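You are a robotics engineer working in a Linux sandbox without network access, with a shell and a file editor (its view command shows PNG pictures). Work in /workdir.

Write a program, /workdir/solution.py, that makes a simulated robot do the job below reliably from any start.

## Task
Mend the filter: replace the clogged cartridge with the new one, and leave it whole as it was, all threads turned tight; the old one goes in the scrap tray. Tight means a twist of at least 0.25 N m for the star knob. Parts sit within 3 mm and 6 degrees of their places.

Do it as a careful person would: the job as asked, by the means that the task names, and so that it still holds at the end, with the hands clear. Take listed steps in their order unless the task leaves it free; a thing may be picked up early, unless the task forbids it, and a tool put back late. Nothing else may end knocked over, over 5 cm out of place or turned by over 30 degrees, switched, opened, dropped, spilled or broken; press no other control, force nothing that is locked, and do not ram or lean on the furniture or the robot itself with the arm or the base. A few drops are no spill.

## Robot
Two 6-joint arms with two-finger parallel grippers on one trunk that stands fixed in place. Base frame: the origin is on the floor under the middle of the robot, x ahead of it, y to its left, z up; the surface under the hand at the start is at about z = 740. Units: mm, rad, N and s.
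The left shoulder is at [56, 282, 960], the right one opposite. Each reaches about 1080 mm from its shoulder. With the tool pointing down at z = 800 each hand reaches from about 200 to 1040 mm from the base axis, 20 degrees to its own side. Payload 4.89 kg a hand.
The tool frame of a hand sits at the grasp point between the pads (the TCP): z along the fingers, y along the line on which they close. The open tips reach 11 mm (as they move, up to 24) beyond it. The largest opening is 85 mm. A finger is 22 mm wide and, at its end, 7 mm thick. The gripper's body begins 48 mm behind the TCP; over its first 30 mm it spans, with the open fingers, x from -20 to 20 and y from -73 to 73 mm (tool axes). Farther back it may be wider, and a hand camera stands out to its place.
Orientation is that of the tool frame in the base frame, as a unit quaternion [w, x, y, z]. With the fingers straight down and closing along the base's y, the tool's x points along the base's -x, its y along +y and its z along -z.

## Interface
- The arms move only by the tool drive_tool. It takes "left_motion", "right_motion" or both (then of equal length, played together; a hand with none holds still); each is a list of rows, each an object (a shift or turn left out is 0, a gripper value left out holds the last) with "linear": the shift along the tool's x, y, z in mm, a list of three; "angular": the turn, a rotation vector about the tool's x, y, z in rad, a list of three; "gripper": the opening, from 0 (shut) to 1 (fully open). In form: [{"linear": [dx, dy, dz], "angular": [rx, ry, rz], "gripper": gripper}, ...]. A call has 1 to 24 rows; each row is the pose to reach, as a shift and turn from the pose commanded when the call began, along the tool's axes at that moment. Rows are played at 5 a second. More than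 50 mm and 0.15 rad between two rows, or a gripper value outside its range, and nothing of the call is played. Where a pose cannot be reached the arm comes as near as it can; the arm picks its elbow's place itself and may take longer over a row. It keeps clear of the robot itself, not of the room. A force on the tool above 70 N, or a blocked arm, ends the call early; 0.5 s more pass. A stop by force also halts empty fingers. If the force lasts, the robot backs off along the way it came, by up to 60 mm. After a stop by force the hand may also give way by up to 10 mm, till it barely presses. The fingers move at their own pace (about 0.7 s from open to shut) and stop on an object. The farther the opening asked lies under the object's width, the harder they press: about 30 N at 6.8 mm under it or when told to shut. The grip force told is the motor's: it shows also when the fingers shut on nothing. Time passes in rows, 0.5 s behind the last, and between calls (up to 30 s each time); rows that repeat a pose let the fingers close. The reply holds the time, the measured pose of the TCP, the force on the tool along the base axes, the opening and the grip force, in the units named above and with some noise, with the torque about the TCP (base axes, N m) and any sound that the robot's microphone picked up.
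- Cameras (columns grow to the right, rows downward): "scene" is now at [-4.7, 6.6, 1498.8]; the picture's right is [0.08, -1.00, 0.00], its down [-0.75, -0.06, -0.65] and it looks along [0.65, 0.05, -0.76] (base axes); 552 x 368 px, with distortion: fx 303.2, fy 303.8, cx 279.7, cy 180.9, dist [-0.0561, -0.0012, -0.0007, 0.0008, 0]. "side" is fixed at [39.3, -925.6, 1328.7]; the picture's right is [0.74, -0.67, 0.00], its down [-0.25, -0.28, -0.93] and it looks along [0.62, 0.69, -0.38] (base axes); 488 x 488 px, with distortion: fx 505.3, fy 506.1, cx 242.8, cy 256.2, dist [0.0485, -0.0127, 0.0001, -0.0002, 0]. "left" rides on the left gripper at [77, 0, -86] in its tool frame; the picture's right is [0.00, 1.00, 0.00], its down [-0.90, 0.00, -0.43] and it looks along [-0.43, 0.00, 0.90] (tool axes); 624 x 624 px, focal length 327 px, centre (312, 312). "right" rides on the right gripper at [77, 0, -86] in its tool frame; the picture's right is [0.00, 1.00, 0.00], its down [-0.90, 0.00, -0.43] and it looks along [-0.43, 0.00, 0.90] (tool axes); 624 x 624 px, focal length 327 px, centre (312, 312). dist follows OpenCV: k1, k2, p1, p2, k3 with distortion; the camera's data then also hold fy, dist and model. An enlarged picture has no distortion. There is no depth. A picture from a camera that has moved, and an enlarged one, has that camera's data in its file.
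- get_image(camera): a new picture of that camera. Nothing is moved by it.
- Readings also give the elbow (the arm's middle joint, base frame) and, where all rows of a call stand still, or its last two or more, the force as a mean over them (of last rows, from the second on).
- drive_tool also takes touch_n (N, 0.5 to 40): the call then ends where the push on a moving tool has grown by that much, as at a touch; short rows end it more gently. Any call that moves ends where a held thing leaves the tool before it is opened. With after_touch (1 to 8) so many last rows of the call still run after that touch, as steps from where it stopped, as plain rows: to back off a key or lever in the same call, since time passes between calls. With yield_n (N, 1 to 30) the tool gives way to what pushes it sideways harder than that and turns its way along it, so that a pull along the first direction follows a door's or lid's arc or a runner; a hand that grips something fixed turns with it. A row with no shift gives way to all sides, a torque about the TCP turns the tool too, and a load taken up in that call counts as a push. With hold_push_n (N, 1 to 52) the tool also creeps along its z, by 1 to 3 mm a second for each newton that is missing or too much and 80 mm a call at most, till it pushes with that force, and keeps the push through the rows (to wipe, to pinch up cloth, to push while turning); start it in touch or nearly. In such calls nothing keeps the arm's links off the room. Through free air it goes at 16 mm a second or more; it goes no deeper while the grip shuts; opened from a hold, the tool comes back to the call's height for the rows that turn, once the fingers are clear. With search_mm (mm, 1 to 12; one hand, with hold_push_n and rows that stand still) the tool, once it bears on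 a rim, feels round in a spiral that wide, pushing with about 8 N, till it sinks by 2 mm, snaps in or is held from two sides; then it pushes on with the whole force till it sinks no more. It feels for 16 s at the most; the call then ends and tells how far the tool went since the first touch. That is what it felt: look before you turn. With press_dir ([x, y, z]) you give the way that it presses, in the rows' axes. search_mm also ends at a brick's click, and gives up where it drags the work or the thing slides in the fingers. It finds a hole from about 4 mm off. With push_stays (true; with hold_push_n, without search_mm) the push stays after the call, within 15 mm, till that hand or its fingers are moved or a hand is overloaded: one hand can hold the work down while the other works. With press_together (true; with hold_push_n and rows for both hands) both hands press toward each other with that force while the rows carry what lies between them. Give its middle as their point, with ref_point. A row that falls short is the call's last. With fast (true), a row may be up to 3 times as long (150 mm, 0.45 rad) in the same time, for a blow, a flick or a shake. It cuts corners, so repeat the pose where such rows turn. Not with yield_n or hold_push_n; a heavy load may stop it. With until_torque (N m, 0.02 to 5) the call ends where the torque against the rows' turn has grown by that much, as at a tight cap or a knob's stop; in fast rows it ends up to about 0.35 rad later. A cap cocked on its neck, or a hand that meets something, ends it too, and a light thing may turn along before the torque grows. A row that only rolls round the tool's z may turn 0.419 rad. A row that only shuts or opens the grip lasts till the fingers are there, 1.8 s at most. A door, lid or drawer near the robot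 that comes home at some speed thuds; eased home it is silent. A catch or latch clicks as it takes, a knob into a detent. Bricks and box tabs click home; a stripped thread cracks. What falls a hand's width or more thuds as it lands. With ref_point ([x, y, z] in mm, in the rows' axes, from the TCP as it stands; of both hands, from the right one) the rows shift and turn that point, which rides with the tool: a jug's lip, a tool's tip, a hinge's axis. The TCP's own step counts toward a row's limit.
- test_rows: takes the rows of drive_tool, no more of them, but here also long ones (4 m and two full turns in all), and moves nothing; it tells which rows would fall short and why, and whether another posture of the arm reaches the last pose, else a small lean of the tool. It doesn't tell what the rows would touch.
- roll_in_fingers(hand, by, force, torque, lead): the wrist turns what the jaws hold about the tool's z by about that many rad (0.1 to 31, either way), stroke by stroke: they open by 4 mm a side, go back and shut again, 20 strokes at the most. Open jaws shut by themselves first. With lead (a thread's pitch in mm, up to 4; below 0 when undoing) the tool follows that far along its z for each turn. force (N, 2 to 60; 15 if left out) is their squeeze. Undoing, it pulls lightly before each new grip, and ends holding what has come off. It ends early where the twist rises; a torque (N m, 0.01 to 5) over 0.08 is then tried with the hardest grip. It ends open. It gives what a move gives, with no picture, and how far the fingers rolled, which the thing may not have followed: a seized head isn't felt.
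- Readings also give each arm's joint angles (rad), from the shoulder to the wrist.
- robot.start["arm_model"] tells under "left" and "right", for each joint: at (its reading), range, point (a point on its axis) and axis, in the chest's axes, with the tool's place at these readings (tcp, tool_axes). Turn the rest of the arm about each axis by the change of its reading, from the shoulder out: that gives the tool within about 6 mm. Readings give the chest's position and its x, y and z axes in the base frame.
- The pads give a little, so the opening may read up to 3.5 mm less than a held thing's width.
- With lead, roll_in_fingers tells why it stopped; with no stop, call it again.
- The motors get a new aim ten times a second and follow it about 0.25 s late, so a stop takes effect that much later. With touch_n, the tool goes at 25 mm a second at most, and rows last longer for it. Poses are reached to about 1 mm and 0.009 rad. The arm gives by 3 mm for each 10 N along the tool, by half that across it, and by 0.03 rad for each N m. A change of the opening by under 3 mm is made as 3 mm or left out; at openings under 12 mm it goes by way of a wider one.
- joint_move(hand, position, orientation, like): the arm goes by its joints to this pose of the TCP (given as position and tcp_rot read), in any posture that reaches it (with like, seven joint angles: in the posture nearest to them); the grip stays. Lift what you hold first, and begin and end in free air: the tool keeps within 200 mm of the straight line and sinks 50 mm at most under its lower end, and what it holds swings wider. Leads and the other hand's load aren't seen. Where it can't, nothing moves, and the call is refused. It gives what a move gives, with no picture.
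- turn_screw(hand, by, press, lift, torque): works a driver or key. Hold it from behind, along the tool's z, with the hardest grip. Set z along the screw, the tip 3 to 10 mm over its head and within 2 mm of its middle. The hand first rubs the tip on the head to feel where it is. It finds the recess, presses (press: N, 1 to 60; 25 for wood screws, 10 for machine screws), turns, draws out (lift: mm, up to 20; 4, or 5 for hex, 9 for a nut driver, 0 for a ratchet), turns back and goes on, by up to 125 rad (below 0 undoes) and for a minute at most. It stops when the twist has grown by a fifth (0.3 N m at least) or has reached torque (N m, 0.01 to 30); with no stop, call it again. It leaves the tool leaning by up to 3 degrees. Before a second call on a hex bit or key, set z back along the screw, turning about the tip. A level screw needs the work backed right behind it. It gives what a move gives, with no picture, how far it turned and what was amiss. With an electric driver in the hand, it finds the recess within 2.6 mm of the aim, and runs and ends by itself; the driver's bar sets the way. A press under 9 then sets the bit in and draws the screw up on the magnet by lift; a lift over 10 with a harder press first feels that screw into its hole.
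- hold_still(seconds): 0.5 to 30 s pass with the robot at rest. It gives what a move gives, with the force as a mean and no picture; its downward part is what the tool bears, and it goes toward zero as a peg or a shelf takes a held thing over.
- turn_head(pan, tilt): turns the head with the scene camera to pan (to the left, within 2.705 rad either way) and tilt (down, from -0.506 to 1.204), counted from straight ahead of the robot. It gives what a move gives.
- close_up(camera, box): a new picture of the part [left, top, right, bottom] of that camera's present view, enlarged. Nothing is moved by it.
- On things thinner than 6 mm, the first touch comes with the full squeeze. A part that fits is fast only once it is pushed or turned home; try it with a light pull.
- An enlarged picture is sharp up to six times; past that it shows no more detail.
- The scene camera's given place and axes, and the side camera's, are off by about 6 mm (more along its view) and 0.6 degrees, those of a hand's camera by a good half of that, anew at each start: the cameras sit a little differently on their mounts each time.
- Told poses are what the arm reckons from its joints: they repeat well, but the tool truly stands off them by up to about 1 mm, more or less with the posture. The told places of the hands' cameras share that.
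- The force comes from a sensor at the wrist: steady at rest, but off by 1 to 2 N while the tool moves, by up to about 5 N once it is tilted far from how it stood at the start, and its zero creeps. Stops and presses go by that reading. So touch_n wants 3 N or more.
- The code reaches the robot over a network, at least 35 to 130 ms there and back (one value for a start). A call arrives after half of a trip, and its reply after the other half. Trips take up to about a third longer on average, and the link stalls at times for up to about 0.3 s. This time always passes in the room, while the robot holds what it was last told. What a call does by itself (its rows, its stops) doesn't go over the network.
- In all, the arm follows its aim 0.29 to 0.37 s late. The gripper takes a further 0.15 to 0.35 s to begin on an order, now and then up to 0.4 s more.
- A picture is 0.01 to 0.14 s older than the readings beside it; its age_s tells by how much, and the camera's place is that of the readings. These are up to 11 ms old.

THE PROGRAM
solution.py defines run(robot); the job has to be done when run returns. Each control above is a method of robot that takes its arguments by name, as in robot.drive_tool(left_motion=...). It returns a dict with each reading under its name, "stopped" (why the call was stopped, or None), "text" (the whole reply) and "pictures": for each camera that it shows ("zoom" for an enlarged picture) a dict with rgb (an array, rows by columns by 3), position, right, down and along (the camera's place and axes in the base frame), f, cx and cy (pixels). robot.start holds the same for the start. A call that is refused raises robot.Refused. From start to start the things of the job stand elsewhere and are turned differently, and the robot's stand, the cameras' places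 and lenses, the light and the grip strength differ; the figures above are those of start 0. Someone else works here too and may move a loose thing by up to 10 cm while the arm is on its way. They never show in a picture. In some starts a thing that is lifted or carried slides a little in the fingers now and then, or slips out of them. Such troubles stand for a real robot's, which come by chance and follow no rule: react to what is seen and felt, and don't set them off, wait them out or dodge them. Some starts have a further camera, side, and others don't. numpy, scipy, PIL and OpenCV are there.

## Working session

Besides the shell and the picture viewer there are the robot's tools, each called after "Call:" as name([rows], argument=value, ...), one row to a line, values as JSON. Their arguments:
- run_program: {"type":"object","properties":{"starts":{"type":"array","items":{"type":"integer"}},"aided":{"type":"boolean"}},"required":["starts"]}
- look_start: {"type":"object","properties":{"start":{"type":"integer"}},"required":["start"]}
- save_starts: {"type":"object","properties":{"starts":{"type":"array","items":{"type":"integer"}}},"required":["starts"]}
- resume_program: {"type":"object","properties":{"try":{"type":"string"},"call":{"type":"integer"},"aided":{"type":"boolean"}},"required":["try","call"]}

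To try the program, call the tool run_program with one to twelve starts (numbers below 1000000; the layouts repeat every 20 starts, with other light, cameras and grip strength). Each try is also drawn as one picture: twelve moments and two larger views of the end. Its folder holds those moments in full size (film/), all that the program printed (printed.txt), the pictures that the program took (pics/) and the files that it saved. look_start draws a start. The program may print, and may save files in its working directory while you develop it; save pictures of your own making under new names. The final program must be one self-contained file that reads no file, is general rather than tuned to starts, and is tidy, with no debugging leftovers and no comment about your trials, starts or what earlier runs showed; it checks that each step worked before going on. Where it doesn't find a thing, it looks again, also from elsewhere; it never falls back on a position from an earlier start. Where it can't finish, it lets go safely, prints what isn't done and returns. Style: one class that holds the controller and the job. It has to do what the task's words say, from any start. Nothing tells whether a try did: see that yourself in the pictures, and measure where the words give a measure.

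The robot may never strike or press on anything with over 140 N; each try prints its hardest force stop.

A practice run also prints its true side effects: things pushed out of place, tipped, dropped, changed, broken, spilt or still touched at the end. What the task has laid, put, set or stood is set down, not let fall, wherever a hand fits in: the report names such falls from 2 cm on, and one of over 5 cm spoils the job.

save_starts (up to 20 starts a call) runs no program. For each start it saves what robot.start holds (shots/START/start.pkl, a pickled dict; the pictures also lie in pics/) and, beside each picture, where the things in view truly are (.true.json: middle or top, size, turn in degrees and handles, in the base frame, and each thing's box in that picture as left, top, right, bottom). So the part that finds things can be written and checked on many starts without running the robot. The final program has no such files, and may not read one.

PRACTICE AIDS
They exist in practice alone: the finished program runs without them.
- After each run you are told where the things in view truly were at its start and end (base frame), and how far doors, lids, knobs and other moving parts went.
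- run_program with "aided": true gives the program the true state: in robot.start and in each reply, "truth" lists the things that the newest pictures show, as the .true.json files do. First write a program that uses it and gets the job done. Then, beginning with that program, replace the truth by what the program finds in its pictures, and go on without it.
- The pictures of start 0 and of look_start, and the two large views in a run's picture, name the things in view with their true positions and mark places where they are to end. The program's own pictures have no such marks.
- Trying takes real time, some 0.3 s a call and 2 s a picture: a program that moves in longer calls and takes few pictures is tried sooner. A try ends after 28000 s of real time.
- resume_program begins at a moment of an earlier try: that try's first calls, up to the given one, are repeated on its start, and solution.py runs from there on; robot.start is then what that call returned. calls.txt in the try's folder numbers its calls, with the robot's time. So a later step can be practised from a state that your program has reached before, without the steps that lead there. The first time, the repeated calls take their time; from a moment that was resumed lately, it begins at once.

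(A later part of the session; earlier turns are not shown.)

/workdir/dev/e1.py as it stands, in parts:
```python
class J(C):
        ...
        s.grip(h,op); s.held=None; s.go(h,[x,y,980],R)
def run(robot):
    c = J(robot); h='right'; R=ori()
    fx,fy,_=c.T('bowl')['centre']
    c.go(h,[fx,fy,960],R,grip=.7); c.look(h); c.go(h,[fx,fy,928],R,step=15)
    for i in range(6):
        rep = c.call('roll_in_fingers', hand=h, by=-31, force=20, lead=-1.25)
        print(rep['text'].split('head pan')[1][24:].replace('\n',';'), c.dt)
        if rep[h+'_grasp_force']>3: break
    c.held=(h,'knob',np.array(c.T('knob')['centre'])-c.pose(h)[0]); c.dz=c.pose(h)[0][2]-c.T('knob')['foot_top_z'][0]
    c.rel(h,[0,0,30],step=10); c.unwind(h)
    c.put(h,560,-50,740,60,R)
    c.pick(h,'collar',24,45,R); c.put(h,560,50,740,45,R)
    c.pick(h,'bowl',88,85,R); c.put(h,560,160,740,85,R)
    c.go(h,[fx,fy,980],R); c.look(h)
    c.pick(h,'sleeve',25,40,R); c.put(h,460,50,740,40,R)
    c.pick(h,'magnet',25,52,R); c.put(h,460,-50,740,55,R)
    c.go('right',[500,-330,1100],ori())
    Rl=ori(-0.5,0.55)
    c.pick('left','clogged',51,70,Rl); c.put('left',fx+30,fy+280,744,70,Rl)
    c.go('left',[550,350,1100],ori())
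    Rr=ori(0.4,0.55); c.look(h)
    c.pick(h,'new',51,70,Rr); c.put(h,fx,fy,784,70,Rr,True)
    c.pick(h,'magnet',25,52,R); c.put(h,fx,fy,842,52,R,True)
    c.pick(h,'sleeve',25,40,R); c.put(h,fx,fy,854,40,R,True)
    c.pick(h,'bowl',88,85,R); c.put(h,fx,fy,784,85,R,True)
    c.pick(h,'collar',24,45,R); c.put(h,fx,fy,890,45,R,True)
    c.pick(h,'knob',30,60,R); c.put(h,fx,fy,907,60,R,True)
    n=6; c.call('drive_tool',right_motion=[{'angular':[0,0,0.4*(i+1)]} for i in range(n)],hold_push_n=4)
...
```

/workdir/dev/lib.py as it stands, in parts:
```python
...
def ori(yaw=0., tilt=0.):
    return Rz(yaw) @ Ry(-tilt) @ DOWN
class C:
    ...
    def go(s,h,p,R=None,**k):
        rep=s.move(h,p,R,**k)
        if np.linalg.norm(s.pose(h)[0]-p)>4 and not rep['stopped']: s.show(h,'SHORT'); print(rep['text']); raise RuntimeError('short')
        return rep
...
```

Call:
run_program(starts=[20,40,60,80,100,120,140,160], aided=true)

```text
start 20: the program crashed; ended at 242 s after 31 calls; force stops 0; side effects: of bowl is still touched; picture: runs/012_start20/film.png
truly, at the start (base frame, mm): new cartridge middle [509.0, -194.0, 769.0], turned -63.0 degrees; filter bowl middle [690.0, -50.0, 837.0], turned -90.0 degrees; sealing collar middle [690.0, -50.0, 894.0], turned -90.0 degrees; star knob middle [690.0, -50.0, 911.0], turned -90.0 degrees; scrap top [720.0, 230.0, 744.0], turned -90.0 degrees; scrap tray middle [720.0, 230.0, 755.0], turned -90.0 degrees
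truly, at the end (base frame, mm): new cartridge middle [509.0, -194.0, 769.0], turned -63.0 degrees; swarf magnet middle [690.0, -50.0, 848.0], turned -90.0 degrees; spacer sleeve middle [690.0, -50.0, 863.0], turned -90.0 degrees; filter bowl middle [578.0, 132.0, 978.0], turned -90.0 degrees; sealing collar middle [560.0, 50.0, 744.0], turned -90.0 degrees; star knob middle [559.0, -50.0, 753.0], turned -90.0 degrees; clogged cartridge middle [690.0, -50.0, 813.0], turned -90.0 degrees; scrap top [720.0, 230.0, 744.0], turned -90.0 degrees; scrap tray middle [720.0, 230.0, 755.0], turned -90.0 degrees
ingers rolled: -15.533;strokes: 6 22.841567754745483
ingers rolled: -12.566;strokes: 5 15.563297271728516
ingers rolled: -12.566;strokes: 5;stopped: it has come off its thread and is still held 16.54429578781128
put knob 212.3 [559.0, -50.0, 753.0] 1
pick collar 221.7 26.1 43.7
put collar 228.2 [560.0, 50.0, 744.0] 1
pick bowl 237.8 60.1 43.4
SHORT t 241.7 p [578.4, 131.9, 1013.4] q [0.001, 0.0, 1.0, 0.003] F [-0.4, -0.2, -1.3] T [0.05, -0.09, -0.02] w 60.1 g 43.5 stop None
t: 241.7
left_position: [585.4, 246.8, 1169.8]
left_tcp_rot: [0.0, 0.0, 1.0, 0.0]
left_contact_force: [0.1, -0.3, 0.4]
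left_ft_torque: [0.02, 0.02, -0.01]
left_gripper_width: 85.1
left_grasp_force: 0.1
left_joint angles: [0.073, 0.108, 0.0, 1.388, 1.497, 1.571, 0.075]
left_elbow: [105.0, 410.2, 1382.9]
right_position: [578.4, 131.9, 1013.4]
right_tcp_rot: [0.001, 0.0, 1.0, 0.003]
right_contact_force: [-0.4, -0.2, -1.3]
right_ft_torque: [0.05, -0.09, -0.02]
right_gripper_width: 60.1
right_grasp_force: 43.5
right_joint angles: [0.637, 0.642, 0.0, 1.045, 1.691, 1.567, 0.637]
right_elbow: [260.0, -263.1, 1300.1]
right hand out of reach, approached as far as the arm can: row 7 (row 7: the arm would meet the other arm; short by 34.0 mm and 0.0 rad)
right joints allow a turn about the tool's z of: [2.269, -3.665]
chest position: [0.1, 0.2, 960.0]
chest axes: [[1.0, 0.0001, 0.0], [-0.0001, 1.0, 0.0], [0.0, 0.0, 1.0]]
head pan, tilt: [-0.016, 0.82]
Traceback (most recent call last):
  File "solution.py", line 114, in run
    c.pick(h,'bowl',88,85,R); c.put(h,560,160,740,85,R)
                              ~~~~~^^^^^^^^^^^^^^^^^^^^
  File "solution.py", line 94, in put
    s.check(h); s.go(h,[x,y,s.pose(h)[0][2]],R); s.check(h)
                ~~~~^^^^^^^^^^^^^^^^^^^^^^^^^^^
  File "solution.py", line 53, in go
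    if np.linalg.norm(s.pose(h)[0]-p)>4 and not rep['stopped']: s.show(h,'SHORT'); print(rep['text']); raise RuntimeError('short')
                                                                                                       ^^^^^^^^^^^^^^^^^^^^^^^^^^^
RuntimeError: short

start 40: the program crashed; ended at 224 s after 20 calls; force stops 0; side effects: of washer is still touched; picture: runs/012_start40/film.png
truly, at the start (base frame, mm): new cartridge middle [509.0, -194.0, 769.0], turned -63.0 degrees; filter bowl middle [690.0, -50.0, 837.0], turned -90.0 degrees; sealing collar middle [690.0, -50.0, 894.0], turned -90.0 degrees; star knob middle [690.0, -50.0, 911.0], turned -90.0 degrees; scrap top [720.0, 230.0, 744.0], turned -90.0 degrees; leaflet middle [872.0, -406.0, 873.0], turned -77.0 degrees; scrap tray middle [720.0, 230.0, 755.0], turned -90.0 degrees
truly, at the end (base frame, mm): new cartridge middle [509.0, -194.0, 769.0], turned -63.0 degrees; filter bowl middle [690.0, -50.0, 837.0], turned -90.0 degrees; sealing collar middle [570.0, 42.0, 929.0], turned -90.0 degrees; star knob middle [560.0, -49.0, 753.0], turned -90.0 degrees; scrap top [720.0, 230.0, 744.0], turned -90.0 degrees; scrap tray middle [720.0, 230.0, 755.0], turned -90.0 degrees
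ngers rolled: -15.533;strokes: 6 25.375388145446777
ngers rolled: -12.566;strokes: 5 17.03099536895752
ngers rolled: -12.566;strokes: 5;stopped: it has come off its thread and is still held 16.2395281791687
put knob 211.7 [560.0, -50.0, 753.0] 2
pick collar 221.2 25.8 33.4
SHORT t 224.1 p [571.1, 42.4, 948.9] q [-0.002, -0.001, 1.0, 0.002] F [1.0, -1.5, -0.8] T [0.21, 0.13, -0.01] w 25.8 g 33.7 stop None
t: 224.1
left_position: [539.1, 154.1, 1147.5]
left_tcp_rot: [0.0, 0.0, 1.0, 0.0]
left_contact_force: [-0.3, 0.6, 0.1]
left_ft_torque: [-0.1, -0.03, 0.0]
left_gripper_width: 85.1
left_grasp_force: 0.1
left_joint angles: [0.26, 0.093, 0.0, 1.463, 1.555, 1.571, 0.258]
left_elbow: [96.0, 403.0, 1383.2]
right_position: [571.1, 42.4, 948.9]
right_tcp_rot: [-0.002, -0.001, 1.0, 0.002]
right_contact_force: [1.0, -1.5, -0.8]
right_ft_torque: [0.21, 0.13, -0.01]
right_gripper_width: 25.8
right_grasp_force: 33.7
right_joint angles: [0.538, 0.515, 0.0, 1.417, 1.932, 1.566, 0.536]
right_elbow: [236.0, -307.0, 1330.0]
right hand out of reach, approached as far as the arm can: row 5 (row 5: the arm would meet the other arm; short by 14.0 mm and 0.0 rad)
right joints allow a turn about the tool's z of: [2.443, -3.491]
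chest position: [-0.2, 0.2, 960.1]
chest axes: [[1.0, 0.0, 0.0], [0.0, 1.0, -0.0001], [0.0, 0.0001, 1.0]]
head pan, tilt: [0.126, 0.89]
Traceback (most recent call last):
  File "solution.py", line 113, in run
    c.pick(h,'collar',24,45,R); c.put(h,560,50,740,45,R)
                                ~~~~~^^^^^^^^^^^^^^^^^^^
  File "solution.py", line 94, in put
    s.check(h); s.go(h,[x,y,s.pose(h)[0][2]],R); s.check(h)
                ~~~~^^^^^^^^^^^^^^^^^^^^^^^^^^^
  File "solution.py", line 53, in go
    if np.linalg.norm(s.pose(h)[0]-p)>4 and not rep['stopped']: s.show(h,'SHORT'); print(rep['text']); raise RuntimeError('short')
                                                                                                       ^^^^^^^^^^^^^^^^^^^^^^^^^^^
RuntimeError: short

start 60: the program ran to its end; ended at 615 s after 156 calls; force stops 0; side effects: none; picture: runs/012_start60/film.png
truly, at the start (base frame, mm): new cartridge middle [509.0, -194.0, 769.0], turned -63.0 degrees; filter bowl middle [690.0, -50.0, 837.0], turned -90.0 degrees; sealing collar middle [690.0, -50.0, 894.0], turned -90.0 degrees; star knob middle [690.0, -50.0, 911.0], turned -90.0 degrees; scrap top [720.0, 230.0, 744.0], turned -90.0 degrees; scrap tray middle [720.0, 230.0, 755.0], turned -90.0 degrees
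truly, at the end (base frame, mm): new cartridge middle [690.0, -50.0, 813.0], turned -60.0 degrees; filter bowl middle [689.0, -50.0, 837.0], turned -91.0 degrees; sealing collar middle [690.0, -50.0, 894.0], turned -90.0 degrees; star knob middle [690.0, -50.0, 911.0], turned -126.0 degrees; clogged cartridge middle [719.0, 230.0, 773.0], turned -90.0 degrees; scrap top [720.0, 230.0, 744.0], turned -90.0 degrees; scrap tray middle [720.0, 230.0, 755.0], turned -90.0 degrees; leaflet middle [872.0, -406.0, 873.0], turned -77.0 degrees
ngers rolled: -15.533;strokes: 6 22.638011693954468
ngers rolled: -12.566;strokes: 5 15.408893585205078
ngers rolled: -12.566;strokes: 5;stopped: it has come off its thread and is still held 16.21865463256836
put knob 215.7 [560.0, -50.0, 753.0] 1
pick collar 224.7 26.0 28.3
put collar 231.3 [560.0, 50.0, 744.0] 1
pick bowl 241.3 60.1 28.1
put bowl 249.3 [559.0, 161.0, 793.0] 1
pick sleeve 260.0 22.0 27.6
put sleeve 267.2 [460.0, 50.0, 750.0] 0
pick magnet 277.7 38.1 27.7
put magnet 285.0 [459.0, -50.0, 746.0] 0
pick clogged 299.4 46.0 27.4
put clogged 307.7 [720.0, 230.0, 773.0] 0
pick new 320.9 45.5 28.1
put new 335.3 [690.0, -50.0, 813.0] 0
pick magnet 345.8 38.1 27.8
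put magnet 356.9 [690.0, -49.0, 848.0] 0
pick sleeve 366.9 22.0 27.4
put sleeve 378.0 [690.0, -50.0, 864.0] 0
pick bowl 388.0 60.1 27.6
put bowl 402.5 [689.0, -50.0, 837.0] 0
pick collar 412.6 26.0 28.3
put collar 421.9 [690.0, -50.0, 894.0] 0
pick knob 432.0 40.5 27.8
put knob 440.3 [690.0, -50.0, 918.0] 0
ngers rolled: 15.533;strokes: 6 17.334567070007324
ngers rolled: 15.708;strokes: 6 22.13890290260315
ngers rolled: 4.416;strokes: 4;stopped: the twist at the wrist rose to the torque asked for 15.909276723861694
    {'name': 'star knob', 'centre': [690.0, -50.0, 911.0], 'size': [40.0, 38.0, 26.0], 'yaw': -126.0, 'tilt': 0, 'foot_top_z': [898.0, 924.0]}

start 80: the program crashed; ended at 248 s after 32 calls; force stops 0; side effects: of bowl is still touched; picture: runs/012_start80/film.png
truly, at the start (base frame, mm): new cartridge middle [509.0, -194.0, 769.0], turned -63.0 degrees; filter bowl middle [690.0, -50.0, 837.0], turned -90.0 degrees; sealing collar middle [690.0, -50.0, 894.0], turned -90.0 degrees; star knob middle [690.0, -50.0, 911.0], turned -90.0 degrees; scrap top [720.0, 230.0, 744.0], turned -90.0 degrees; scrap tray middle [720.0, 230.0, 755.0], turned -90.0 degrees; leaflet middle [872.0, -406.0, 873.0], turned -77.0 degrees
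truly, at the end (base frame, mm): new cartridge middle [509.0, -194.0, 769.0], turned -63.0 degrees; swarf magnet middle [690.0, -50.0, 848.0], turned -90.0 degrees; spacer sleeve middle [690.0, -50.0, 863.0], turned -90.0 degrees; filter bowl middle [559.0, 160.0, 974.0], turned -89.0 degrees; sealing collar middle [560.0, 50.0, 744.0], turned -90.0 degrees; star knob middle [559.0, -51.0, 753.0], turned -90.0 degrees; clogged cartridge middle [690.0, -50.0, 813.0], turned -90.0 degrees; scrap top [720.0, 230.0, 744.0], turned -90.0 degrees; scrap tray middle [720.0, 230.0, 755.0], turned -90.0 degrees
fingers rolled: -15.533;strokes: 6 23.896746397018433
fingers rolled: -12.566;strokes: 5 16.611318826675415
fingers rolled: -12.566;strokes: 5;stopped: it has come off its thread and is still held 16.55183982849121
put knob 216.0 [560.0, -51.0, 753.0] 1
pick collar 226.0 26.1 44.6
put collar 232.8 [560.0, 50.0, 744.0] 1
pick bowl 242.9 60.1 44.5
SHORT t 248.0 p [559.3, 159.9, 1009.5] q [-0.003, -0.002, 1.0, 0.001] F [1.4, 0.2, -1.5] T [-0.03, 0.2, 0.03] w 60.1 g 44.6 stop None
t: 248.0
left_position: [509.7, 233.3, 1101.9]
left_tcp_rot: [0.001, 0.001, 1.0, 0.0]
left_contact_force: [-1.5, 0.3, 0.6]
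left_ft_torque: [0.03, -0.07, -0.1]
left_gripper_width: 85.0
left_grasp_force: 0.0
left_joint angles: [0.115, -0.052, 0.0, 1.728, 1.677, 1.571, 0.113]
left_elbow: [37.0, 416.0, 1383.9]
right_position: [559.3, 159.9, 1009.5]
right_tcp_rot: [-0.003, -0.002, 1.0, 0.001]
right_contact_force: [1.4, 0.2, -1.5]
right_ft_torque: [-0.03, 0.2, 0.03]
right_gripper_width: 60.1
right_grasp_force: 44.6
right_joint angles: [0.682, 0.67, 0.0, 1.005, 1.674, 1.567, 0.679]
right_elbow: [260.0, -248.1, 1292.9]
right hand out of reach, approached as far as the arm can: row 1 (row 1: the arm would meet the other arm; short by 26.0 mm and 0.0 rad)
right joints allow a turn about the tool's z of: [2.269, -3.665]
chest position: [-0.0, -0.1, 960.0]
chest axes: [[1.0, 0.0, 0.0], [0.0, 1.0, 0.0], [0.0, 0.0, 1.0]]
head pan, tilt: [-0.005, 0.829]
Traceback (most recent call last):
  File "solution.py", line 114, in run
    c.pick(h,'bowl',88,85,R); c.put(h,560,160,740,85,R)
                              ~~~~~^^^^^^^^^^^^^^^^^^^^
  File "solution.py", line 97, in put
    s.go(h,[x,y,zf+s.dz+8],R,step=5 if rod else 30,**({'touch_n':15} if rod else {})); s.check(h)
    ~~~~^^^^^^^^^^^^^^^^^^^^^^^^^^^^^^^^^^^^^^^^^^^^^^^^^^^^^^^^^^^^^^^^^^^^^^^^^^^^^
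  File "solution.py", line 53, in go
    if np.linalg.norm(s.pose(h)[0]-p)>4 and not rep['stopped']: s.show(h,'SHORT'); print(rep['text']); raise RuntimeError('short')
                                                                                                       ^^^^^^^^^^^^^^^^^^^^^^^^^^^
RuntimeError: short

start 100: the program crashed; ended at 251 s after 31 calls; force stops 0; side effects: of bowl is still touched; picture: runs/012_start100/film.png
truly, at the start (base frame, mm): new cartridge middle [509.0, -194.0, 769.0], turned -63.0 degrees; filter bowl middle [690.0, -50.0, 837.0], turned -90.0 degrees; sealing collar middle [690.0, -50.0, 894.0], turned -90.0 degrees; star knob middle [690.0, -50.0, 911.0], turned -90.0 degrees; scrap top [720.0, 230.0, 744.0], turned -90.0 degrees; leaflet middle [872.0, -406.0, 873.0], turned -77.0 degrees; scrap tray middle [720.0, 230.0, 755.0], turned -90.0 degrees
truly, at the end (base frame, mm): new cartridge middle [509.0, -194.0, 769.0], turned -63.0 degrees; swarf magnet middle [690.0, -50.0, 848.0], turned -90.0 degrees; spacer sleeve middle [690.0, -50.0, 863.0], turned -90.0 degrees; filter bowl middle [579.0, 131.0, 978.0], turned -91.0 degrees; sealing collar middle [561.0, 49.0, 744.0], turned -90.0 degrees; star knob middle [559.0, -52.0, 753.0], turned -89.0 degrees; clogged cartridge middle [690.0, -50.0, 813.0], turned -90.0 degrees; scrap top [720.0, 230.0, 744.0], turned -90.0 degrees; scrap tray middle [720.0, 230.0, 755.0], turned -90.0 degrees
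fingers rolled: -15.533;strokes: 6 22.85403347015381
fingers rolled: -12.566;strokes: 5 17.155061960220337
fingers rolled: -12.566;strokes: 5;stopped: it has come off its thread and is still held 16.786653995513916
put knob 218.9 [560.0, -51.0, 753.0] 2
pick collar 229.1 25.9 33.6
put collar 236.3 [561.0, 49.0, 744.0] 0
pick bowl 246.6 60.0 33.7
SHORT t 250.7 p [578.8, 131.7, 1012.9] q [0.0, 0.003, 1.0, 0.001] F [0.3, -0.6, -1.7] T [0.08, 0.02, 0.01] w 60.0 g 33.7 stop None
t: 250.7
left_position: [522.9, 203.2, 1117.5]
left_tcp_rot: [0.0, 0.0, 1.0, 0.001]
left_contact_force: [0.2, -0.2, -0.1]
left_ft_torque: [0.04, 0.01, 0.03]
left_gripper_width: 85.2
left_grasp_force: 0.1
left_joint angles: [0.173, 0.005, 0.0, 1.63, 1.635, 1.573, 0.175]
left_elbow: [61.0, 413.0, 1385.1]
right_position: [578.8, 131.7, 1012.9]
right_tcp_rot: [0.0, 0.003, 1.0, 0.001]
right_contact_force: [0.3, -0.6, -1.7]
right_ft_torque: [0.08, 0.02, 0.01]
right_gripper_width: 60.0
right_grasp_force: 33.7
right_joint angles: [0.637, 0.646, 0.0, 1.04, 1.686, 1.569, 0.642]
right_elbow: [261.0, -262.1, 1300.0]
right hand out of reach, approached as far as the arm can: row 7 (row 7: the arm would meet the other arm; short by 34.0 mm and 0.0 rad)
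right joints allow a turn about the tool's z of: [2.269, -3.665]
chest position: [-0.1, -0.0, 960.1]
chest axes: [[1.0, 0.0001, 0.0], [-0.0001, 1.0, 0.0], [0.0, 0.0, 1.0]]
head pan, tilt: [-0.061, 0.822]
Traceback (most recent call last):
  File "solution.py", line 114, in run
    c.pick(h,'bowl',88,85,R); c.put(h,560,160,740,85,R)
                              ~~~~~^^^^^^^^^^^^^^^^^^^^
  File "solution.py", line 94, in put
    s.check(h); s.go(h,[x,y,s.pose(h)[0][2]],R); s.check(h)
                ~~~~^^^^^^^^^^^^^^^^^^^^^^^^^^^
  File "solution.py", line 53, in go
    if np.linalg.norm(s.pose(h)[0]-p)>4 and not rep['stopped']: s.show(h,'SHORT'); print(rep['text']); raise RuntimeError('short')
                                                                                                       ^^^^^^^^^^^^^^^^^^^^^^^^^^^
RuntimeError: short

start 120: the program crashed; ended at 226 s after 21 calls; force stops 0; side effects: of washer is still touched; picture: runs/012_start120/film.png
truly, at the start (base frame, mm): new cartridge middle [509.0, -194.0, 769.0], turned -63.0 degrees; filter bowl middle [690.0, -50.0, 837.0], turned -90.0 degrees; sealing collar middle [690.0, -50.0, 894.0], turned -90.0 degrees; star knob middle [690.0, -50.0, 911.0], turned -90.0 degrees; scrap top [720.0, 230.0, 744.0], turned -90.0 degrees; scrap tray middle [720.0, 230.0, 755.0], turned -90.0 degrees
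truly, at the end (base frame, mm): new cartridge middle [509.0, -194.0, 769.0], turned -63.0 degrees; filter bowl middle [690.0, -50.0, 837.0], turned -90.0 degrees; sealing collar middle [560.0, 49.0, 892.0], turned -90.0 degrees; star knob middle [559.0, -50.0, 753.0], turned -91.0 degrees; scrap top [720.0, 230.0, 744.0], turned -90.0 degrees; scrap tray middle [720.0, 230.0, 755.0], turned -90.0 degrees
ingers rolled: -15.533;strokes: 6 22.99539804458618
ingers rolled: -12.566;strokes: 5 15.645057201385498
ingers rolled: -12.566;strokes: 5;stopped: it has come off its thread and is still held 17.038947343826294
put knob 213.1 [559.0, -49.0, 753.0] 1
pick collar 221.8 25.9 34.0
SHORT t 225.7 p [559.4, 49.0, 912.1] q [0.001, -0.003, 1.0, -0.001] F [0.2, 0.7, 0.2] T [-0.09, 0.03, 0.02] w 25.9 g 33.6 stop None
t: 225.7
left_position: [575.9, 165.7, 1118.1]
left_tcp_rot: [0.0, 0.0, 1.0, 0.0]
left_contact_force: [0.1, -0.1, 0.2]
left_ft_torque: [0.02, 0.0, 0.01]
left_gripper_width: 85.3
left_grasp_force: 0.0
left_joint angles: [0.222, 0.161, 0.0, 1.459, 1.62, 1.571, 0.222]
left_elbow: [125.0, 398.2, 1380.0]
right_position: [559.4, 49.0, 912.1]
right_tcp_rot: [0.001, -0.003, 1.0, -0.001]
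right_contact_force: [0.2, 0.7, 0.2]
right_ft_torque: [-0.09, 0.03, 0.02]
right_gripper_width: 25.9
right_grasp_force: 33.6
right_joint angles: [0.559, 0.541, 0.0, 1.48, 2.021, 1.574, 0.553]
right_elbow: [242.1, -297.8, 1323.9]
right hand out of reach, approached as far as the arm can: row 2 (row 2: the arm would meet the other arm; short by 22.0 mm and 0.0 rad)
right joints allow a turn about the tool's z of: [2.443, 0.0]
chest position: [0.1, 0.1, 959.9]
chest axes: [[1.0, 0.0, 0.0], [0.0, 1.0, 0.0], [0.0, 0.0, 1.0]]
head pan, tilt: [0.079, 0.857]
Traceback (most recent call last):
  File "solution.py", line 113, in run
    c.pick(h,'collar',24,45,R); c.put(h,560,50,740,45,R)
                                ~~~~~^^^^^^^^^^^^^^^^^^^
  File "solution.py", line 97, in put
    s.go(h,[x,y,zf+s.dz+8],R,step=5 if rod else 30,**({'touch_n':15} if rod else {})); s.check(h)
    ~~~~^^^^^^^^^^^^^^^^^^^^^^^^^^^^^^^^^^^^^^^^^^^^^^^^^^^^^^^^^^^^^^^^^^^^^^^^^^^^^
  File "solution.py", line 53, in go
    if np.linalg.norm(s.pose(h)[0]-p)>4 and not rep['stopped']: s.show(h,'SHORT'); print(rep['text']); raise RuntimeError('short')
                                                                                                       ^^^^^^^^^^^^^^^^^^^^^^^^^^^
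RuntimeError: short

start 140: the program crashed; ended at 248 s after 31 calls; force stops 0; side effects: of bowl is still touched; picture: runs/012_start140/film.png
truly, at the start (base frame, mm): new cartridge middle [509.0, -194.0, 769.0], turned -63.0 degrees; filter bowl middle [690.0, -50.0, 837.0], turned -90.0 degrees; sealing collar middle [690.0, -50.0, 894.0], turned -90.0 degrees; star knob middle [690.0, -50.0, 911.0], turned -90.0 degrees; scrap top [720.0, 230.0, 744.0], turned -90.0 degrees; scrap tray middle [720.0, 230.0, 755.0], turned -90.0 degrees
truly, at the end (base frame, mm): new cartridge middle [509.0, -194.0, 769.0], turned -63.0 degrees; swarf magnet middle [690.0, -50.0, 848.0], turned -90.0 degrees; spacer sleeve middle [690.0, -50.0, 863.0], turned -90.0 degrees; filter bowl middle [575.0, 136.0, 978.0], turned -91.0 degrees; sealing collar middle [560.0, 50.0, 744.0], turned -90.0 degrees; star knob middle [560.0, -49.0, 753.0], turned -90.0 degrees; clogged cartridge middle [690.0, -50.0, 813.0], turned -90.0 degrees; scrap top [720.0, 230.0, 744.0], turned -90.0 degrees; scrap tray middle [720.0, 230.0, 755.0], turned -90.0 degrees
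ingers rolled: -15.533;strokes: 6 23.07385540008545
ingers rolled: -12.566;strokes: 5 16.612244606018066
ingers rolled: -12.566;strokes: 5;stopped: it has come off its thread and is still held 17.87962031364441
put knob 217.3 [560.0, -49.0, 753.0] 0
pick collar 226.9 26.0 40.4
put collar 233.7 [561.0, 50.0, 744.0] 0
pick bowl 243.7 60.0 39.7
SHORT t 247.7 p [575.8, 135.8, 1013.1] q [-0.002, 0.003, 1.0, 0.001] F [0.0, 0.0, -2.0] T [-0.01, -0.01, 0.0] w 60.0 g 39.3 stop None
t: 247.7
left_position: [517.5, 215.5, 1146.0]
left_tcp_rot: [0.0, 0.0, 1.0, 0.0]
left_contact_force: [0.2, -0.1, 0.4]
left_ft_torque: [0.02, 0.01, -0.01]
left_gripper_width: 85.2
left_grasp_force: 0.1
left_joint angles: [0.15, -0.021, 0.0, 1.585, 1.564, 1.571, 0.15]
left_elbow: [50.1, 414.1, 1385.0]
right_position: [575.8, 135.8, 1013.1]
right_tcp_rot: [-0.002, 0.003, 1.0, 0.001]
right_contact_force: [0.0, 0.0, -2.0]
right_ft_torque: [-0.01, -0.01, 0.0]
right_gripper_width: 60.0
right_grasp_force: 39.3
right_joint angles: [0.644, 0.649, 0.0, 1.031, 1.679, 1.567, 0.649]
right_elbow: [261.0, -260.0, 1297.9]
right hand out of reach, approached as far as the arm can: row 7 (row 7: the arm would meet the other arm; short by 29.0 mm and 0.0 rad)
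right joints allow a turn about the tool's z of: [2.269, -3.665]
chest position: [-0.0, 0.1, 960.0]
chest axes: [[1.0, 0.0001, 0.0], [-0.0001, 1.0, 0.0], [0.0, 0.0, 1.0]]
head pan, tilt: [0.154, 0.738]
Traceback (most recent call last):
  File "solution.py", line 114, in run
    c.pick(h,'bowl',88,85,R); c.put(h,560,160,740,85,R)
                              ~~~~~^^^^^^^^^^^^^^^^^^^^
  File "solution.py", line 94, in put
    s.check(h); s.go(h,[x,y,s.pose(h)[0][2]],R); s.check(h)
                ~~~~^^^^^^^^^^^^^^^^^^^^^^^^^^^
  File "solution.py", line 53, in go
    if np.linalg.norm(s.pose(h)[0]-p)>4 and not rep['stopped']: s.show(h,'SHORT'); print(rep['text']); raise RuntimeError('short')
                                                                                                       ^^^^^^^^^^^^^^^^^^^^^^^^^^^
RuntimeError: short

start 160: the program crashed; ended at 229 s after 21 calls; force stops 0; side effects: of washer is still touched; picture: runs/012_start160/film.png
truly, at the start (base frame, mm): new cartridge middle [509.0, -194.0, 769.0], turned -63.0 degrees; filter bowl middle [690.0, -50.0, 837.0], turned -90.0 degrees; sealing collar middle [690.0, -50.0, 894.0], turned -90.0 degrees; star knob middle [690.0, -50.0, 911.0], turned -90.0 degrees; scrap top [720.0, 230.0, 744.0], turned -90.0 degrees; scrap tray middle [720.0, 230.0, 755.0], turned -90.0 degrees
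truly, at the end (base frame, mm): new cartridge middle [509.0, -194.0, 769.0], turned -63.0 degrees; filter bowl middle [690.0, -50.0, 837.0], turned -90.0 degrees; sealing collar middle [560.0, 50.0, 913.0], turned -90.0 degrees; star knob middle [559.0, -50.0, 753.0], turned -89.0 degrees; scrap top [720.0, 230.0, 744.0], turned -90.0 degrees; scrap tray middle [720.0, 230.0, 755.0], turned -90.0 degrees
fingers rolled: -15.533;strokes: 6 24.697237968444824
fingers rolled: -12.566;strokes: 5 16.364556550979614
fingers rolled: -12.566;strokes: 5;stopped: it has come off its thread and is still held 17.14457106590271
put knob 215.4 [559.0, -50.0, 753.0] 1
pick collar 225.2 25.9 39.5
SHORT t 229.0 p [559.8, 49.6, 932.9] q [0.003, 0.002, 1.0, 0.001] F [0.0, 0.0, 0.5] T [0.03, 0.01, -0.02] w 25.9 g 40.0 stop None
t: 229.0
left_position: [536.3, 163.9, 1147.6]
left_tcp_rot: [0.0, 0.0, 1.0, 0.0]
left_contact_force: [0.3, 1.1, 1.0]
left_ft_torque: [-0.14, 0.03, -0.01]
left_gripper_width: 85.1
left_grasp_force: 0.2
left_joint angles: [0.243, 0.075, 0.0, 1.48, 1.555, 1.571, 0.243]
left_elbow: [89.1, 406.2, 1383.9]
right_position: [559.8, 49.6, 932.9]
right_tcp_rot: [0.003, 0.002, 1.0, 0.001]
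right_contact_force: [0.0, 0.0, 0.5]
right_ft_torque: [0.03, 0.01, -0.02]
right_gripper_width: 25.9
right_grasp_force: 40.0
right_joint angles: [0.559, 0.52, 0.0, 1.456, 1.981, 1.573, 0.562]
right_elbow: [234.9, -302.0, 1329.0]
right hand out of reach, approached as far as the arm can: row 1 (row 1: the arm would meet the other arm; short by 13.0 mm and 0.0 rad)
right joints allow a turn about the tool's z of: [2.443, 0.0]
chest position: [0.2, 0.1, 960.0]
chest axes: [[1.0, 0.0, -0.0001], [0.0, 1.0, 0.0], [0.0001, 0.0, 1.0]]
head pan, tilt: [-0.077, 0.826]
Traceback (most recent call last):
  File "solution.py", line 113, in run
    c.pick(h,'collar',24,45,R); c.put(h,560,50,740,45,R)
                                ~~~~~^^^^^^^^^^^^^^^^^^^
  File "solution.py", line 97, in put
    s.go(h,[x,y,zf+s.dz+8],R,step=5 if rod else 30,**({'touch_n':15} if rod else {})); s.check(h)
    ~~~~^^^^^^^^^^^^^^^^^^^^^^^^^^^^^^^^^^^^^^^^^^^^^^^^^^^^^^^^^^^^^^^^^^^^^^^^^^^^^
  File "solution.py", line 53, in go
    if np.linalg.norm(s.pose(h)[0]-p)>4 and not rep['stopped']: s.show(h,'SHORT'); print(rep['text']); raise RuntimeError('short')
                                                                                                       ^^^^^^^^^^^^^^^^^^^^^^^^^^^
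RuntimeError: short
```

```bash
cd /workdir; python3 - <<'EOF'
s=open('dev/e1.py').read()
s=s.replace("def run(robot):\n    c = J(robot); h='right'; R=ori()\n","def run(robot):\n    import sys,traceback\n    sys.stdout=open('log.txt','w')\n    try: run2(robot)\n    except Exception as e: print(traceback.format_exc()[-300:]); sys.stderr.write(repr(e))\n    sys.stdout.close(); sys.stdout=sys.__stdout__\ndef run2(robot):\n    c = J(robot); h='right'; R=ori()\n    c.go('left',[420,620,1150],ori(0.4))\n")
s=s.replace("c.go('right',[500,-330,1100],ori())","c.go('right',[420,-50,1150],ori()); c.go('right',[420,-620,1150],ori(-.4)); c.go('left',[550,250,1100],ori())")
s=s.replace("c.go('left',[550,350,1100],ori())","c.go('left',[420,620,1150],ori(0.4)); c.go('right',[500,-250,1100],ori())")
open('dev/e1.py','w').write(s)
EOF
cat dev/lib.py dev/e1.py > solution.py
```

```text
(no output)
```

Call:
run_program(starts=[20,40,80,100,120,140,160,180,200,220,240,260], aided=true)

```text
start 20: the program ran to its end; ended at 626 s after 163 calls; force stops 0; side effects: none; picture: runs/013_start20/film.png
truly, at the start (base frame, mm): new cartridge middle [509.0, -194.0, 769.0], turned -63.0 degrees; filter bowl middle [690.0, -50.0, 837.0], turned -90.0 degrees; sealing collar middle [690.0, -50.0, 894.0], turned -90.0 degrees; star knob middle [690.0, -50.0, 911.0], turned -90.0 degrees; scrap top [720.0, 230.0, 744.0], turned -90.0 degrees; scrap tray middle [720.0, 230.0, 755.0], turned -90.0 degrees
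truly, at the end (base frame, mm): new cartridge middle [691.0, -50.0, 813.0], turned -63.0 degrees; filter bowl middle [691.0, -50.0, 837.0], turned -90.0 degrees; sealing collar middle [690.0, -50.0, 894.0], turned -90.0 degrees; star knob middle [690.0, -50.0, 911.0], turned -131.0 degrees; clogged cartridge middle [721.0, 230.0, 773.0], turned -90.0 degrees; scrap top [720.0, 230.0, 744.0], turned -90.0 degrees; scrap tray middle [720.0, 230.0, 755.0], turned -90.0 degrees; leaflet middle [872.0, -406.0, 873.0], turned -77.0 degrees

start 40: the program ran to its end; ended at 619 s after 160 calls; force stops 0; side effects: none; picture: runs/013_start40/film.png
truly, at the start (base frame, mm): new cartridge middle [509.0, -194.0, 769.0], turned -63.0 degrees; filter bowl middle [690.0, -50.0, 837.0], turned -90.0 degrees; sealing collar middle [690.0, -50.0, 894.0], turned -90.0 degrees; star knob middle [690.0, -50.0, 911.0], turned -90.0 degrees; scrap top [720.0, 230.0, 744.0], turned -90.0 degrees; leaflet middle [872.0, -406.0, 873.0], turned -77.0 degrees; scrap tray middle [720.0, 230.0, 755.0], turned -90.0 degrees
truly, at the end (base frame, mm): new cartridge middle [690.0, -50.0, 813.0], turned -63.0 degrees; filter bowl middle [690.0, -51.0, 837.0], turned -90.0 degrees; sealing collar middle [690.0, -50.0, 894.0], turned -90.0 degrees; star knob middle [690.0, -50.0, 911.0], turned -127.0 degrees; clogged cartridge middle [720.0, 230.0, 773.0], turned -90.0 degrees; scrap top [720.0, 230.0, 744.0], turned -90.0 degrees; scrap tray middle [720.0, 230.0, 755.0], turned -90.0 degrees; leaflet middle [872.0, -406.0, 873.0], turned -77.0 degrees

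start 80: the program ran to its end; ended at 435 s after 140 calls; force stops 0; side effects: none; picture: runs/013_start80/film.png
truly, at the start (base frame, mm): new cartridge middle [509.0, -194.0, 769.0], turned -63.0 degrees; filter bowl middle [690.0, -50.0, 837.0], turned -90.0 degrees; sealing collar middle [690.0, -50.0, 894.0], turned -90.0 degrees; star knob middle [690.0, -50.0, 911.0], turned -90.0 degrees; scrap top [720.0, 230.0, 744.0], turned -90.0 degrees; scrap tray middle [720.0, 230.0, 755.0], turned -90.0 degrees; leaflet middle [872.0, -406.0, 873.0], turned -77.0 degrees
truly, at the end (base frame, mm): new cartridge middle [689.0, -50.0, 813.0], turned -63.0 degrees; filter bowl middle [690.0, -50.0, 837.0], turned -90.0 degrees; sealing collar middle [613.0, 61.0, 744.0], turned -103.0 degrees; star knob middle [561.0, -50.0, 753.0], turned -90.0 degrees; clogged cartridge middle [720.0, 229.0, 773.0], turned -91.0 degrees; scrap top [720.0, 230.0, 744.0], turned -90.0 degrees; scrap tray middle [720.0, 230.0, 755.0], turned -90.0 degrees
RuntimeError('lost')

start 100: the program ran to its end; ended at 375 s after 100 calls; force stops 0; side effects: none; picture: runs/013_start100/film.png
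truly, at the start (base frame, mm): new cartridge middle [509.0, -194.0, 769.0], turned -63.0 degrees; filter bowl middle [690.0, -50.0, 837.0], turned -90.0 degrees; sealing collar middle [690.0, -50.0, 894.0], turned -90.0 degrees; star knob middle [690.0, -50.0, 911.0], turned -90.0 degrees; scrap top [720.0, 230.0, 744.0], turned -90.0 degrees; leaflet middle [872.0, -406.0, 873.0], turned -77.0 degrees; scrap tray middle [720.0, 230.0, 755.0], turned -90.0 degrees
truly, at the end (base frame, mm): new cartridge middle [690.0, -50.0, 813.0], turned -63.0 degrees; swarf magnet middle [381.0, -17.0, 746.0], turned -108.0 degrees; spacer sleeve middle [461.0, 50.0, 749.0], turned -90.0 degrees; filter bowl middle [560.0, 159.0, 793.0], turned -90.0 degrees; sealing collar middle [560.0, 49.0, 744.0], turned -90.0 degrees; star knob middle [560.0, -50.0, 753.0], turned -89.0 degrees; clogged cartridge middle [721.0, 229.0, 773.0], turned -92.0 degrees; scrap top [720.0, 230.0, 744.0], turned -90.0 degrees; scrap tray middle [720.0, 230.0, 755.0], turned -90.0 degrees
RuntimeError('lost')

start 120: the program ran to its end; ended at 624 s after 160 calls; force stops 0; side effects: none; picture: runs/013_start120/film.png
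truly, at the start (base frame, mm): new cartridge middle [509.0, -194.0, 769.0], turned -63.0 degrees; filter bowl middle [690.0, -50.0, 837.0], turned -90.0 degrees; sealing collar middle [690.0, -50.0, 894.0], turned -90.0 degrees; star knob middle [690.0, -50.0, 911.0], turned -90.0 degrees; scrap top [720.0, 230.0, 744.0], turned -90.0 degrees; scrap tray middle [720.0, 230.0, 755.0], turned -90.0 degrees
truly, at the end (base frame, mm): new cartridge middle [690.0, -50.0, 813.0], turned -63.0 degrees; filter bowl middle [690.0, -50.0, 837.0], turned -82.0 degrees; sealing collar middle [690.0, -50.0, 894.0], turned -90.0 degrees; star knob middle [690.0, -50.0, 911.0], turned -126.0 degrees; clogged cartridge middle [720.0, 230.0, 773.0], turned -90.0 degrees; scrap top [720.0, 230.0, 744.0], turned -90.0 degrees; scrap tray middle [720.0, 230.0, 755.0], turned -90.0 degrees; leaflet middle [872.0, -406.0, 873.0], turned -77.0 degrees

start 140: the program ran to its end; ended at 638 s after 166 calls; force stops 0; side effects: none; picture: runs/013_start140/film.png
truly, at the start (base frame, mm): new cartridge middle [509.0, -194.0, 769.0], turned -63.0 degrees; filter bowl middle [690.0, -50.0, 837.0], turned -90.0 degrees; sealing collar middle [690.0, -50.0, 894.0], turned -90.0 degrees; star knob middle [690.0, -50.0, 911.0], turned -90.0 degrees; scrap top [720.0, 230.0, 744.0], turned -90.0 degrees; scrap tray middle [720.0, 230.0, 755.0], turned -90.0 degrees
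truly, at the end (base frame, mm): new cartridge middle [690.0, -50.0, 813.0], turned -63.0 degrees; filter bowl middle [690.0, -50.0, 837.0], turned -89.0 degrees; sealing collar middle [690.0, -50.0, 894.0], turned -90.0 degrees; star knob middle [690.0, -50.0, 911.0], turned -126.0 degrees; clogged cartridge middle [720.0, 229.0, 773.0], turned -90.0 degrees; scrap top [720.0, 230.0, 744.0], turned -90.0 degrees; scrap tray middle [720.0, 230.0, 755.0], turned -90.0 degrees; leaflet middle [872.0, -406.0, 873.0], turned -77.0 degrees

start 160: the program ran to its end; ended at 638 s after 160 calls; force stops 0; side effects: none; picture: runs/013_start160/film.png
truly, at the start (base frame, mm): new cartridge middle [509.0, -194.0, 769.0], turned -63.0 degrees; filter bowl middle [690.0, -50.0, 837.0], turned -90.0 degrees; sealing collar middle [690.0, -50.0, 894.0], turned -90.0 degrees; star knob middle [690.0, -50.0, 911.0], turned -90.0 degrees; scrap top [720.0, 230.0, 744.0], turned -90.0 degrees; scrap tray middle [720.0, 230.0, 755.0], turned -90.0 degrees
truly, at the end (base frame, mm): new cartridge middle [689.0, -50.0, 813.0], turned -63.0 degrees; filter bowl middle [690.0, -50.0, 837.0], turned -90.0 degrees; sealing collar middle [690.0, -50.0, 894.0], turned -90.0 degrees; star knob middle [690.0, -50.0, 911.0], turned -125.0 degrees; clogged cartridge middle [720.0, 230.0, 773.0], turned -90.0 degrees; scrap top [720.0, 230.0, 744.0], turned -90.0 degrees; scrap tray middle [720.0, 230.0, 755.0], turned -90.0 degrees; leaflet middle [872.0, -406.0, 873.0], turned -77.0 degrees

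start 180: the program ran to its end; ended at 361 s after 100 calls; force stops 0; side effects: none; picture: runs/013_start180/film.png
truly, at the start (base frame, mm): new cartridge middle [509.0, -194.0, 769.0], turned -63.0 degrees; filter bowl middle [690.0, -50.0, 837.0], turned -90.0 degrees; sealing collar middle [690.0, -50.0, 894.0], turned -90.0 degrees; star knob middle [690.0, -50.0, 911.0], turned -90.0 degrees; scrap top [720.0, 230.0, 744.0], turned -90.0 degrees; leaflet middle [872.0, -406.0, 873.0], turned -77.0 degrees
truly, at the end (base frame, mm): new cartridge middle [690.0, -50.0, 813.0], turned -63.0 degrees; swarf magnet middle [487.0, -136.0, 746.0], turned -103.0 degrees; spacer sleeve middle [460.0, 50.0, 749.0], turned -90.0 degrees; filter bowl middle [561.0, 160.0, 793.0], turned -90.0 degrees; sealing collar middle [561.0, 49.0, 744.0], turned -90.0 degrees; star knob middle [560.0, -50.0, 753.0], turned -90.0 degrees; clogged cartridge middle [721.0, 230.0, 773.0], turned -90.0 degrees; scrap top [720.0, 230.0, 744.0], turned -90.0 degrees; scrap tray middle [720.0, 230.0, 755.0], turned -90.0 degrees
RuntimeError('lost')

start 200: the program ran to its end; ended at 626 s after 160 calls; force stops 0; side effects: none; picture: runs/013_start200/film.png
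truly, at the start (base frame, mm): new cartridge middle [509.0, -194.0, 769.0], turned -63.0 degrees; filter bowl middle [690.0, -50.0, 837.0], turned -90.0 degrees; sealing collar middle [690.0, -50.0, 894.0], turned -90.0 degrees; star knob middle [690.0, -50.0, 911.0], turned -90.0 degrees; scrap top [720.0, 230.0, 744.0], turned -90.0 degrees; scrap tray middle [720.0, 230.0, 755.0], turned -90.0 degrees
truly, at the end (base frame, mm): new cartridge middle [690.0, -50.0, 813.0], turned -63.0 degrees; filter bowl middle [690.0, -50.0, 837.0], turned -90.0 degrees; sealing collar middle [690.0, -50.0, 894.0], turned -90.0 degrees; star knob middle [690.0, -50.0, 911.0], turned -130.0 degrees; clogged cartridge middle [719.0, 230.0, 773.0], turned -89.0 degrees; scrap top [720.0, 230.0, 744.0], turned -90.0 degrees; scrap tray middle [720.0, 230.0, 755.0], turned -90.0 degrees; leaflet middle [872.0, -406.0, 873.0], turned -77.0 degrees

start 220: the program ran to its end; ended at 630 s after 163 calls; force stops 0; side effects: none; picture: runs/013_start220/film.png
truly, at the start (base frame, mm): new cartridge middle [509.0, -194.0, 769.0], turned -63.0 degrees; filter bowl middle [690.0, -50.0, 837.0], turned -90.0 degrees; sealing collar middle [690.0, -50.0, 894.0], turned -90.0 degrees; star knob middle [690.0, -50.0, 911.0], turned -90.0 degrees; scrap top [720.0, 230.0, 744.0], turned -90.0 degrees; scrap tray middle [720.0, 230.0, 755.0], turned -90.0 degrees
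truly, at the end (base frame, mm): new cartridge middle [690.0, -50.0, 813.0], turned -63.0 degrees; filter bowl middle [690.0, -49.0, 837.0], turned -91.0 degrees; sealing collar middle [689.0, -50.0, 894.0], turned -90.0 degrees; star knob middle [690.0, -50.0, 911.0], turned -127.0 degrees; clogged cartridge middle [721.0, 230.0, 773.0], turned -90.0 degrees; scrap top [720.0, 230.0, 744.0], turned -90.0 degrees; scrap tray middle [720.0, 230.0, 755.0], turned -90.0 degrees; leaflet middle [872.0, -406.0, 873.0], turned -77.0 degrees

start 240: the program ran to its end; ended at 384 s after 113 calls; force stops 0; side effects: none; picture: runs/013_start240/film.png
truly, at the start (base frame, mm): new cartridge middle [509.0, -194.0, 769.0], turned -63.0 degrees; filter bowl middle [690.0, -50.0, 837.0], turned -90.0 degrees; sealing collar middle [690.0, -50.0, 894.0], turned -90.0 degrees; star knob middle [690.0, -50.0, 911.0], turned -90.0 degrees; scrap top [720.0, 230.0, 744.0], turned -90.0 degrees; scrap tray middle [720.0, 230.0, 755.0], turned -90.0 degrees
truly, at the end (base frame, mm): new cartridge middle [690.0, -50.0, 813.0], turned -62.0 degrees; spacer sleeve middle [513.0, 41.0, 749.0], turned -82.0 degrees; filter bowl middle [560.0, 159.0, 793.0], turned -90.0 degrees; sealing collar middle [560.0, 51.0, 744.0], turned -90.0 degrees; star knob middle [560.0, -51.0, 753.0], turned -90.0 degrees; clogged cartridge middle [721.0, 231.0, 773.0], turned -90.0 degrees; scrap top [720.0, 230.0, 744.0], turned -90.0 degrees; scrap tray middle [720.0, 230.0, 755.0], turned -90.0 degrees
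RuntimeError('lost')

start 260: the program ran to its end; ended at 633 s after 160 calls; force stops 0; side effects: none; picture: runs/013_start260/film.png
truly, at the start (base frame, mm): new cartridge middle [509.0, -194.0, 769.0], turned -63.0 degrees; filter bowl middle [690.0, -50.0, 837.0], turned -90.0 degrees; sealing collar middle [690.0, -50.0, 894.0], turned -90.0 degrees; star knob middle [690.0, -50.0, 911.0], turned -90.0 degrees; scrap top [720.0, 230.0, 744.0], turned -90.0 degrees; scrap tray middle [720.0, 230.0, 755.0], turned -90.0 degrees
truly, at the end (base frame, mm): new cartridge middle [690.0, -50.0, 813.0], turned -63.0 degrees; filter bowl middle [690.0, -50.0, 837.0], turned -90.0 degrees; sealing collar middle [690.0, -50.0, 894.0], turned -91.0 degrees; star knob middle [690.0, -50.0, 911.0], turned -129.0 degrees; clogged cartridge middle [720.0, 229.0, 773.0], turned -90.0 degrees; scrap top [720.0, 230.0, 744.0], turned -90.0 degrees; scrap tray middle [720.0, 230.0, 755.0], turned -90.0 degrees; leaflet middle [872.0, -406.0, 873.0], turned -77.0 degrees
```

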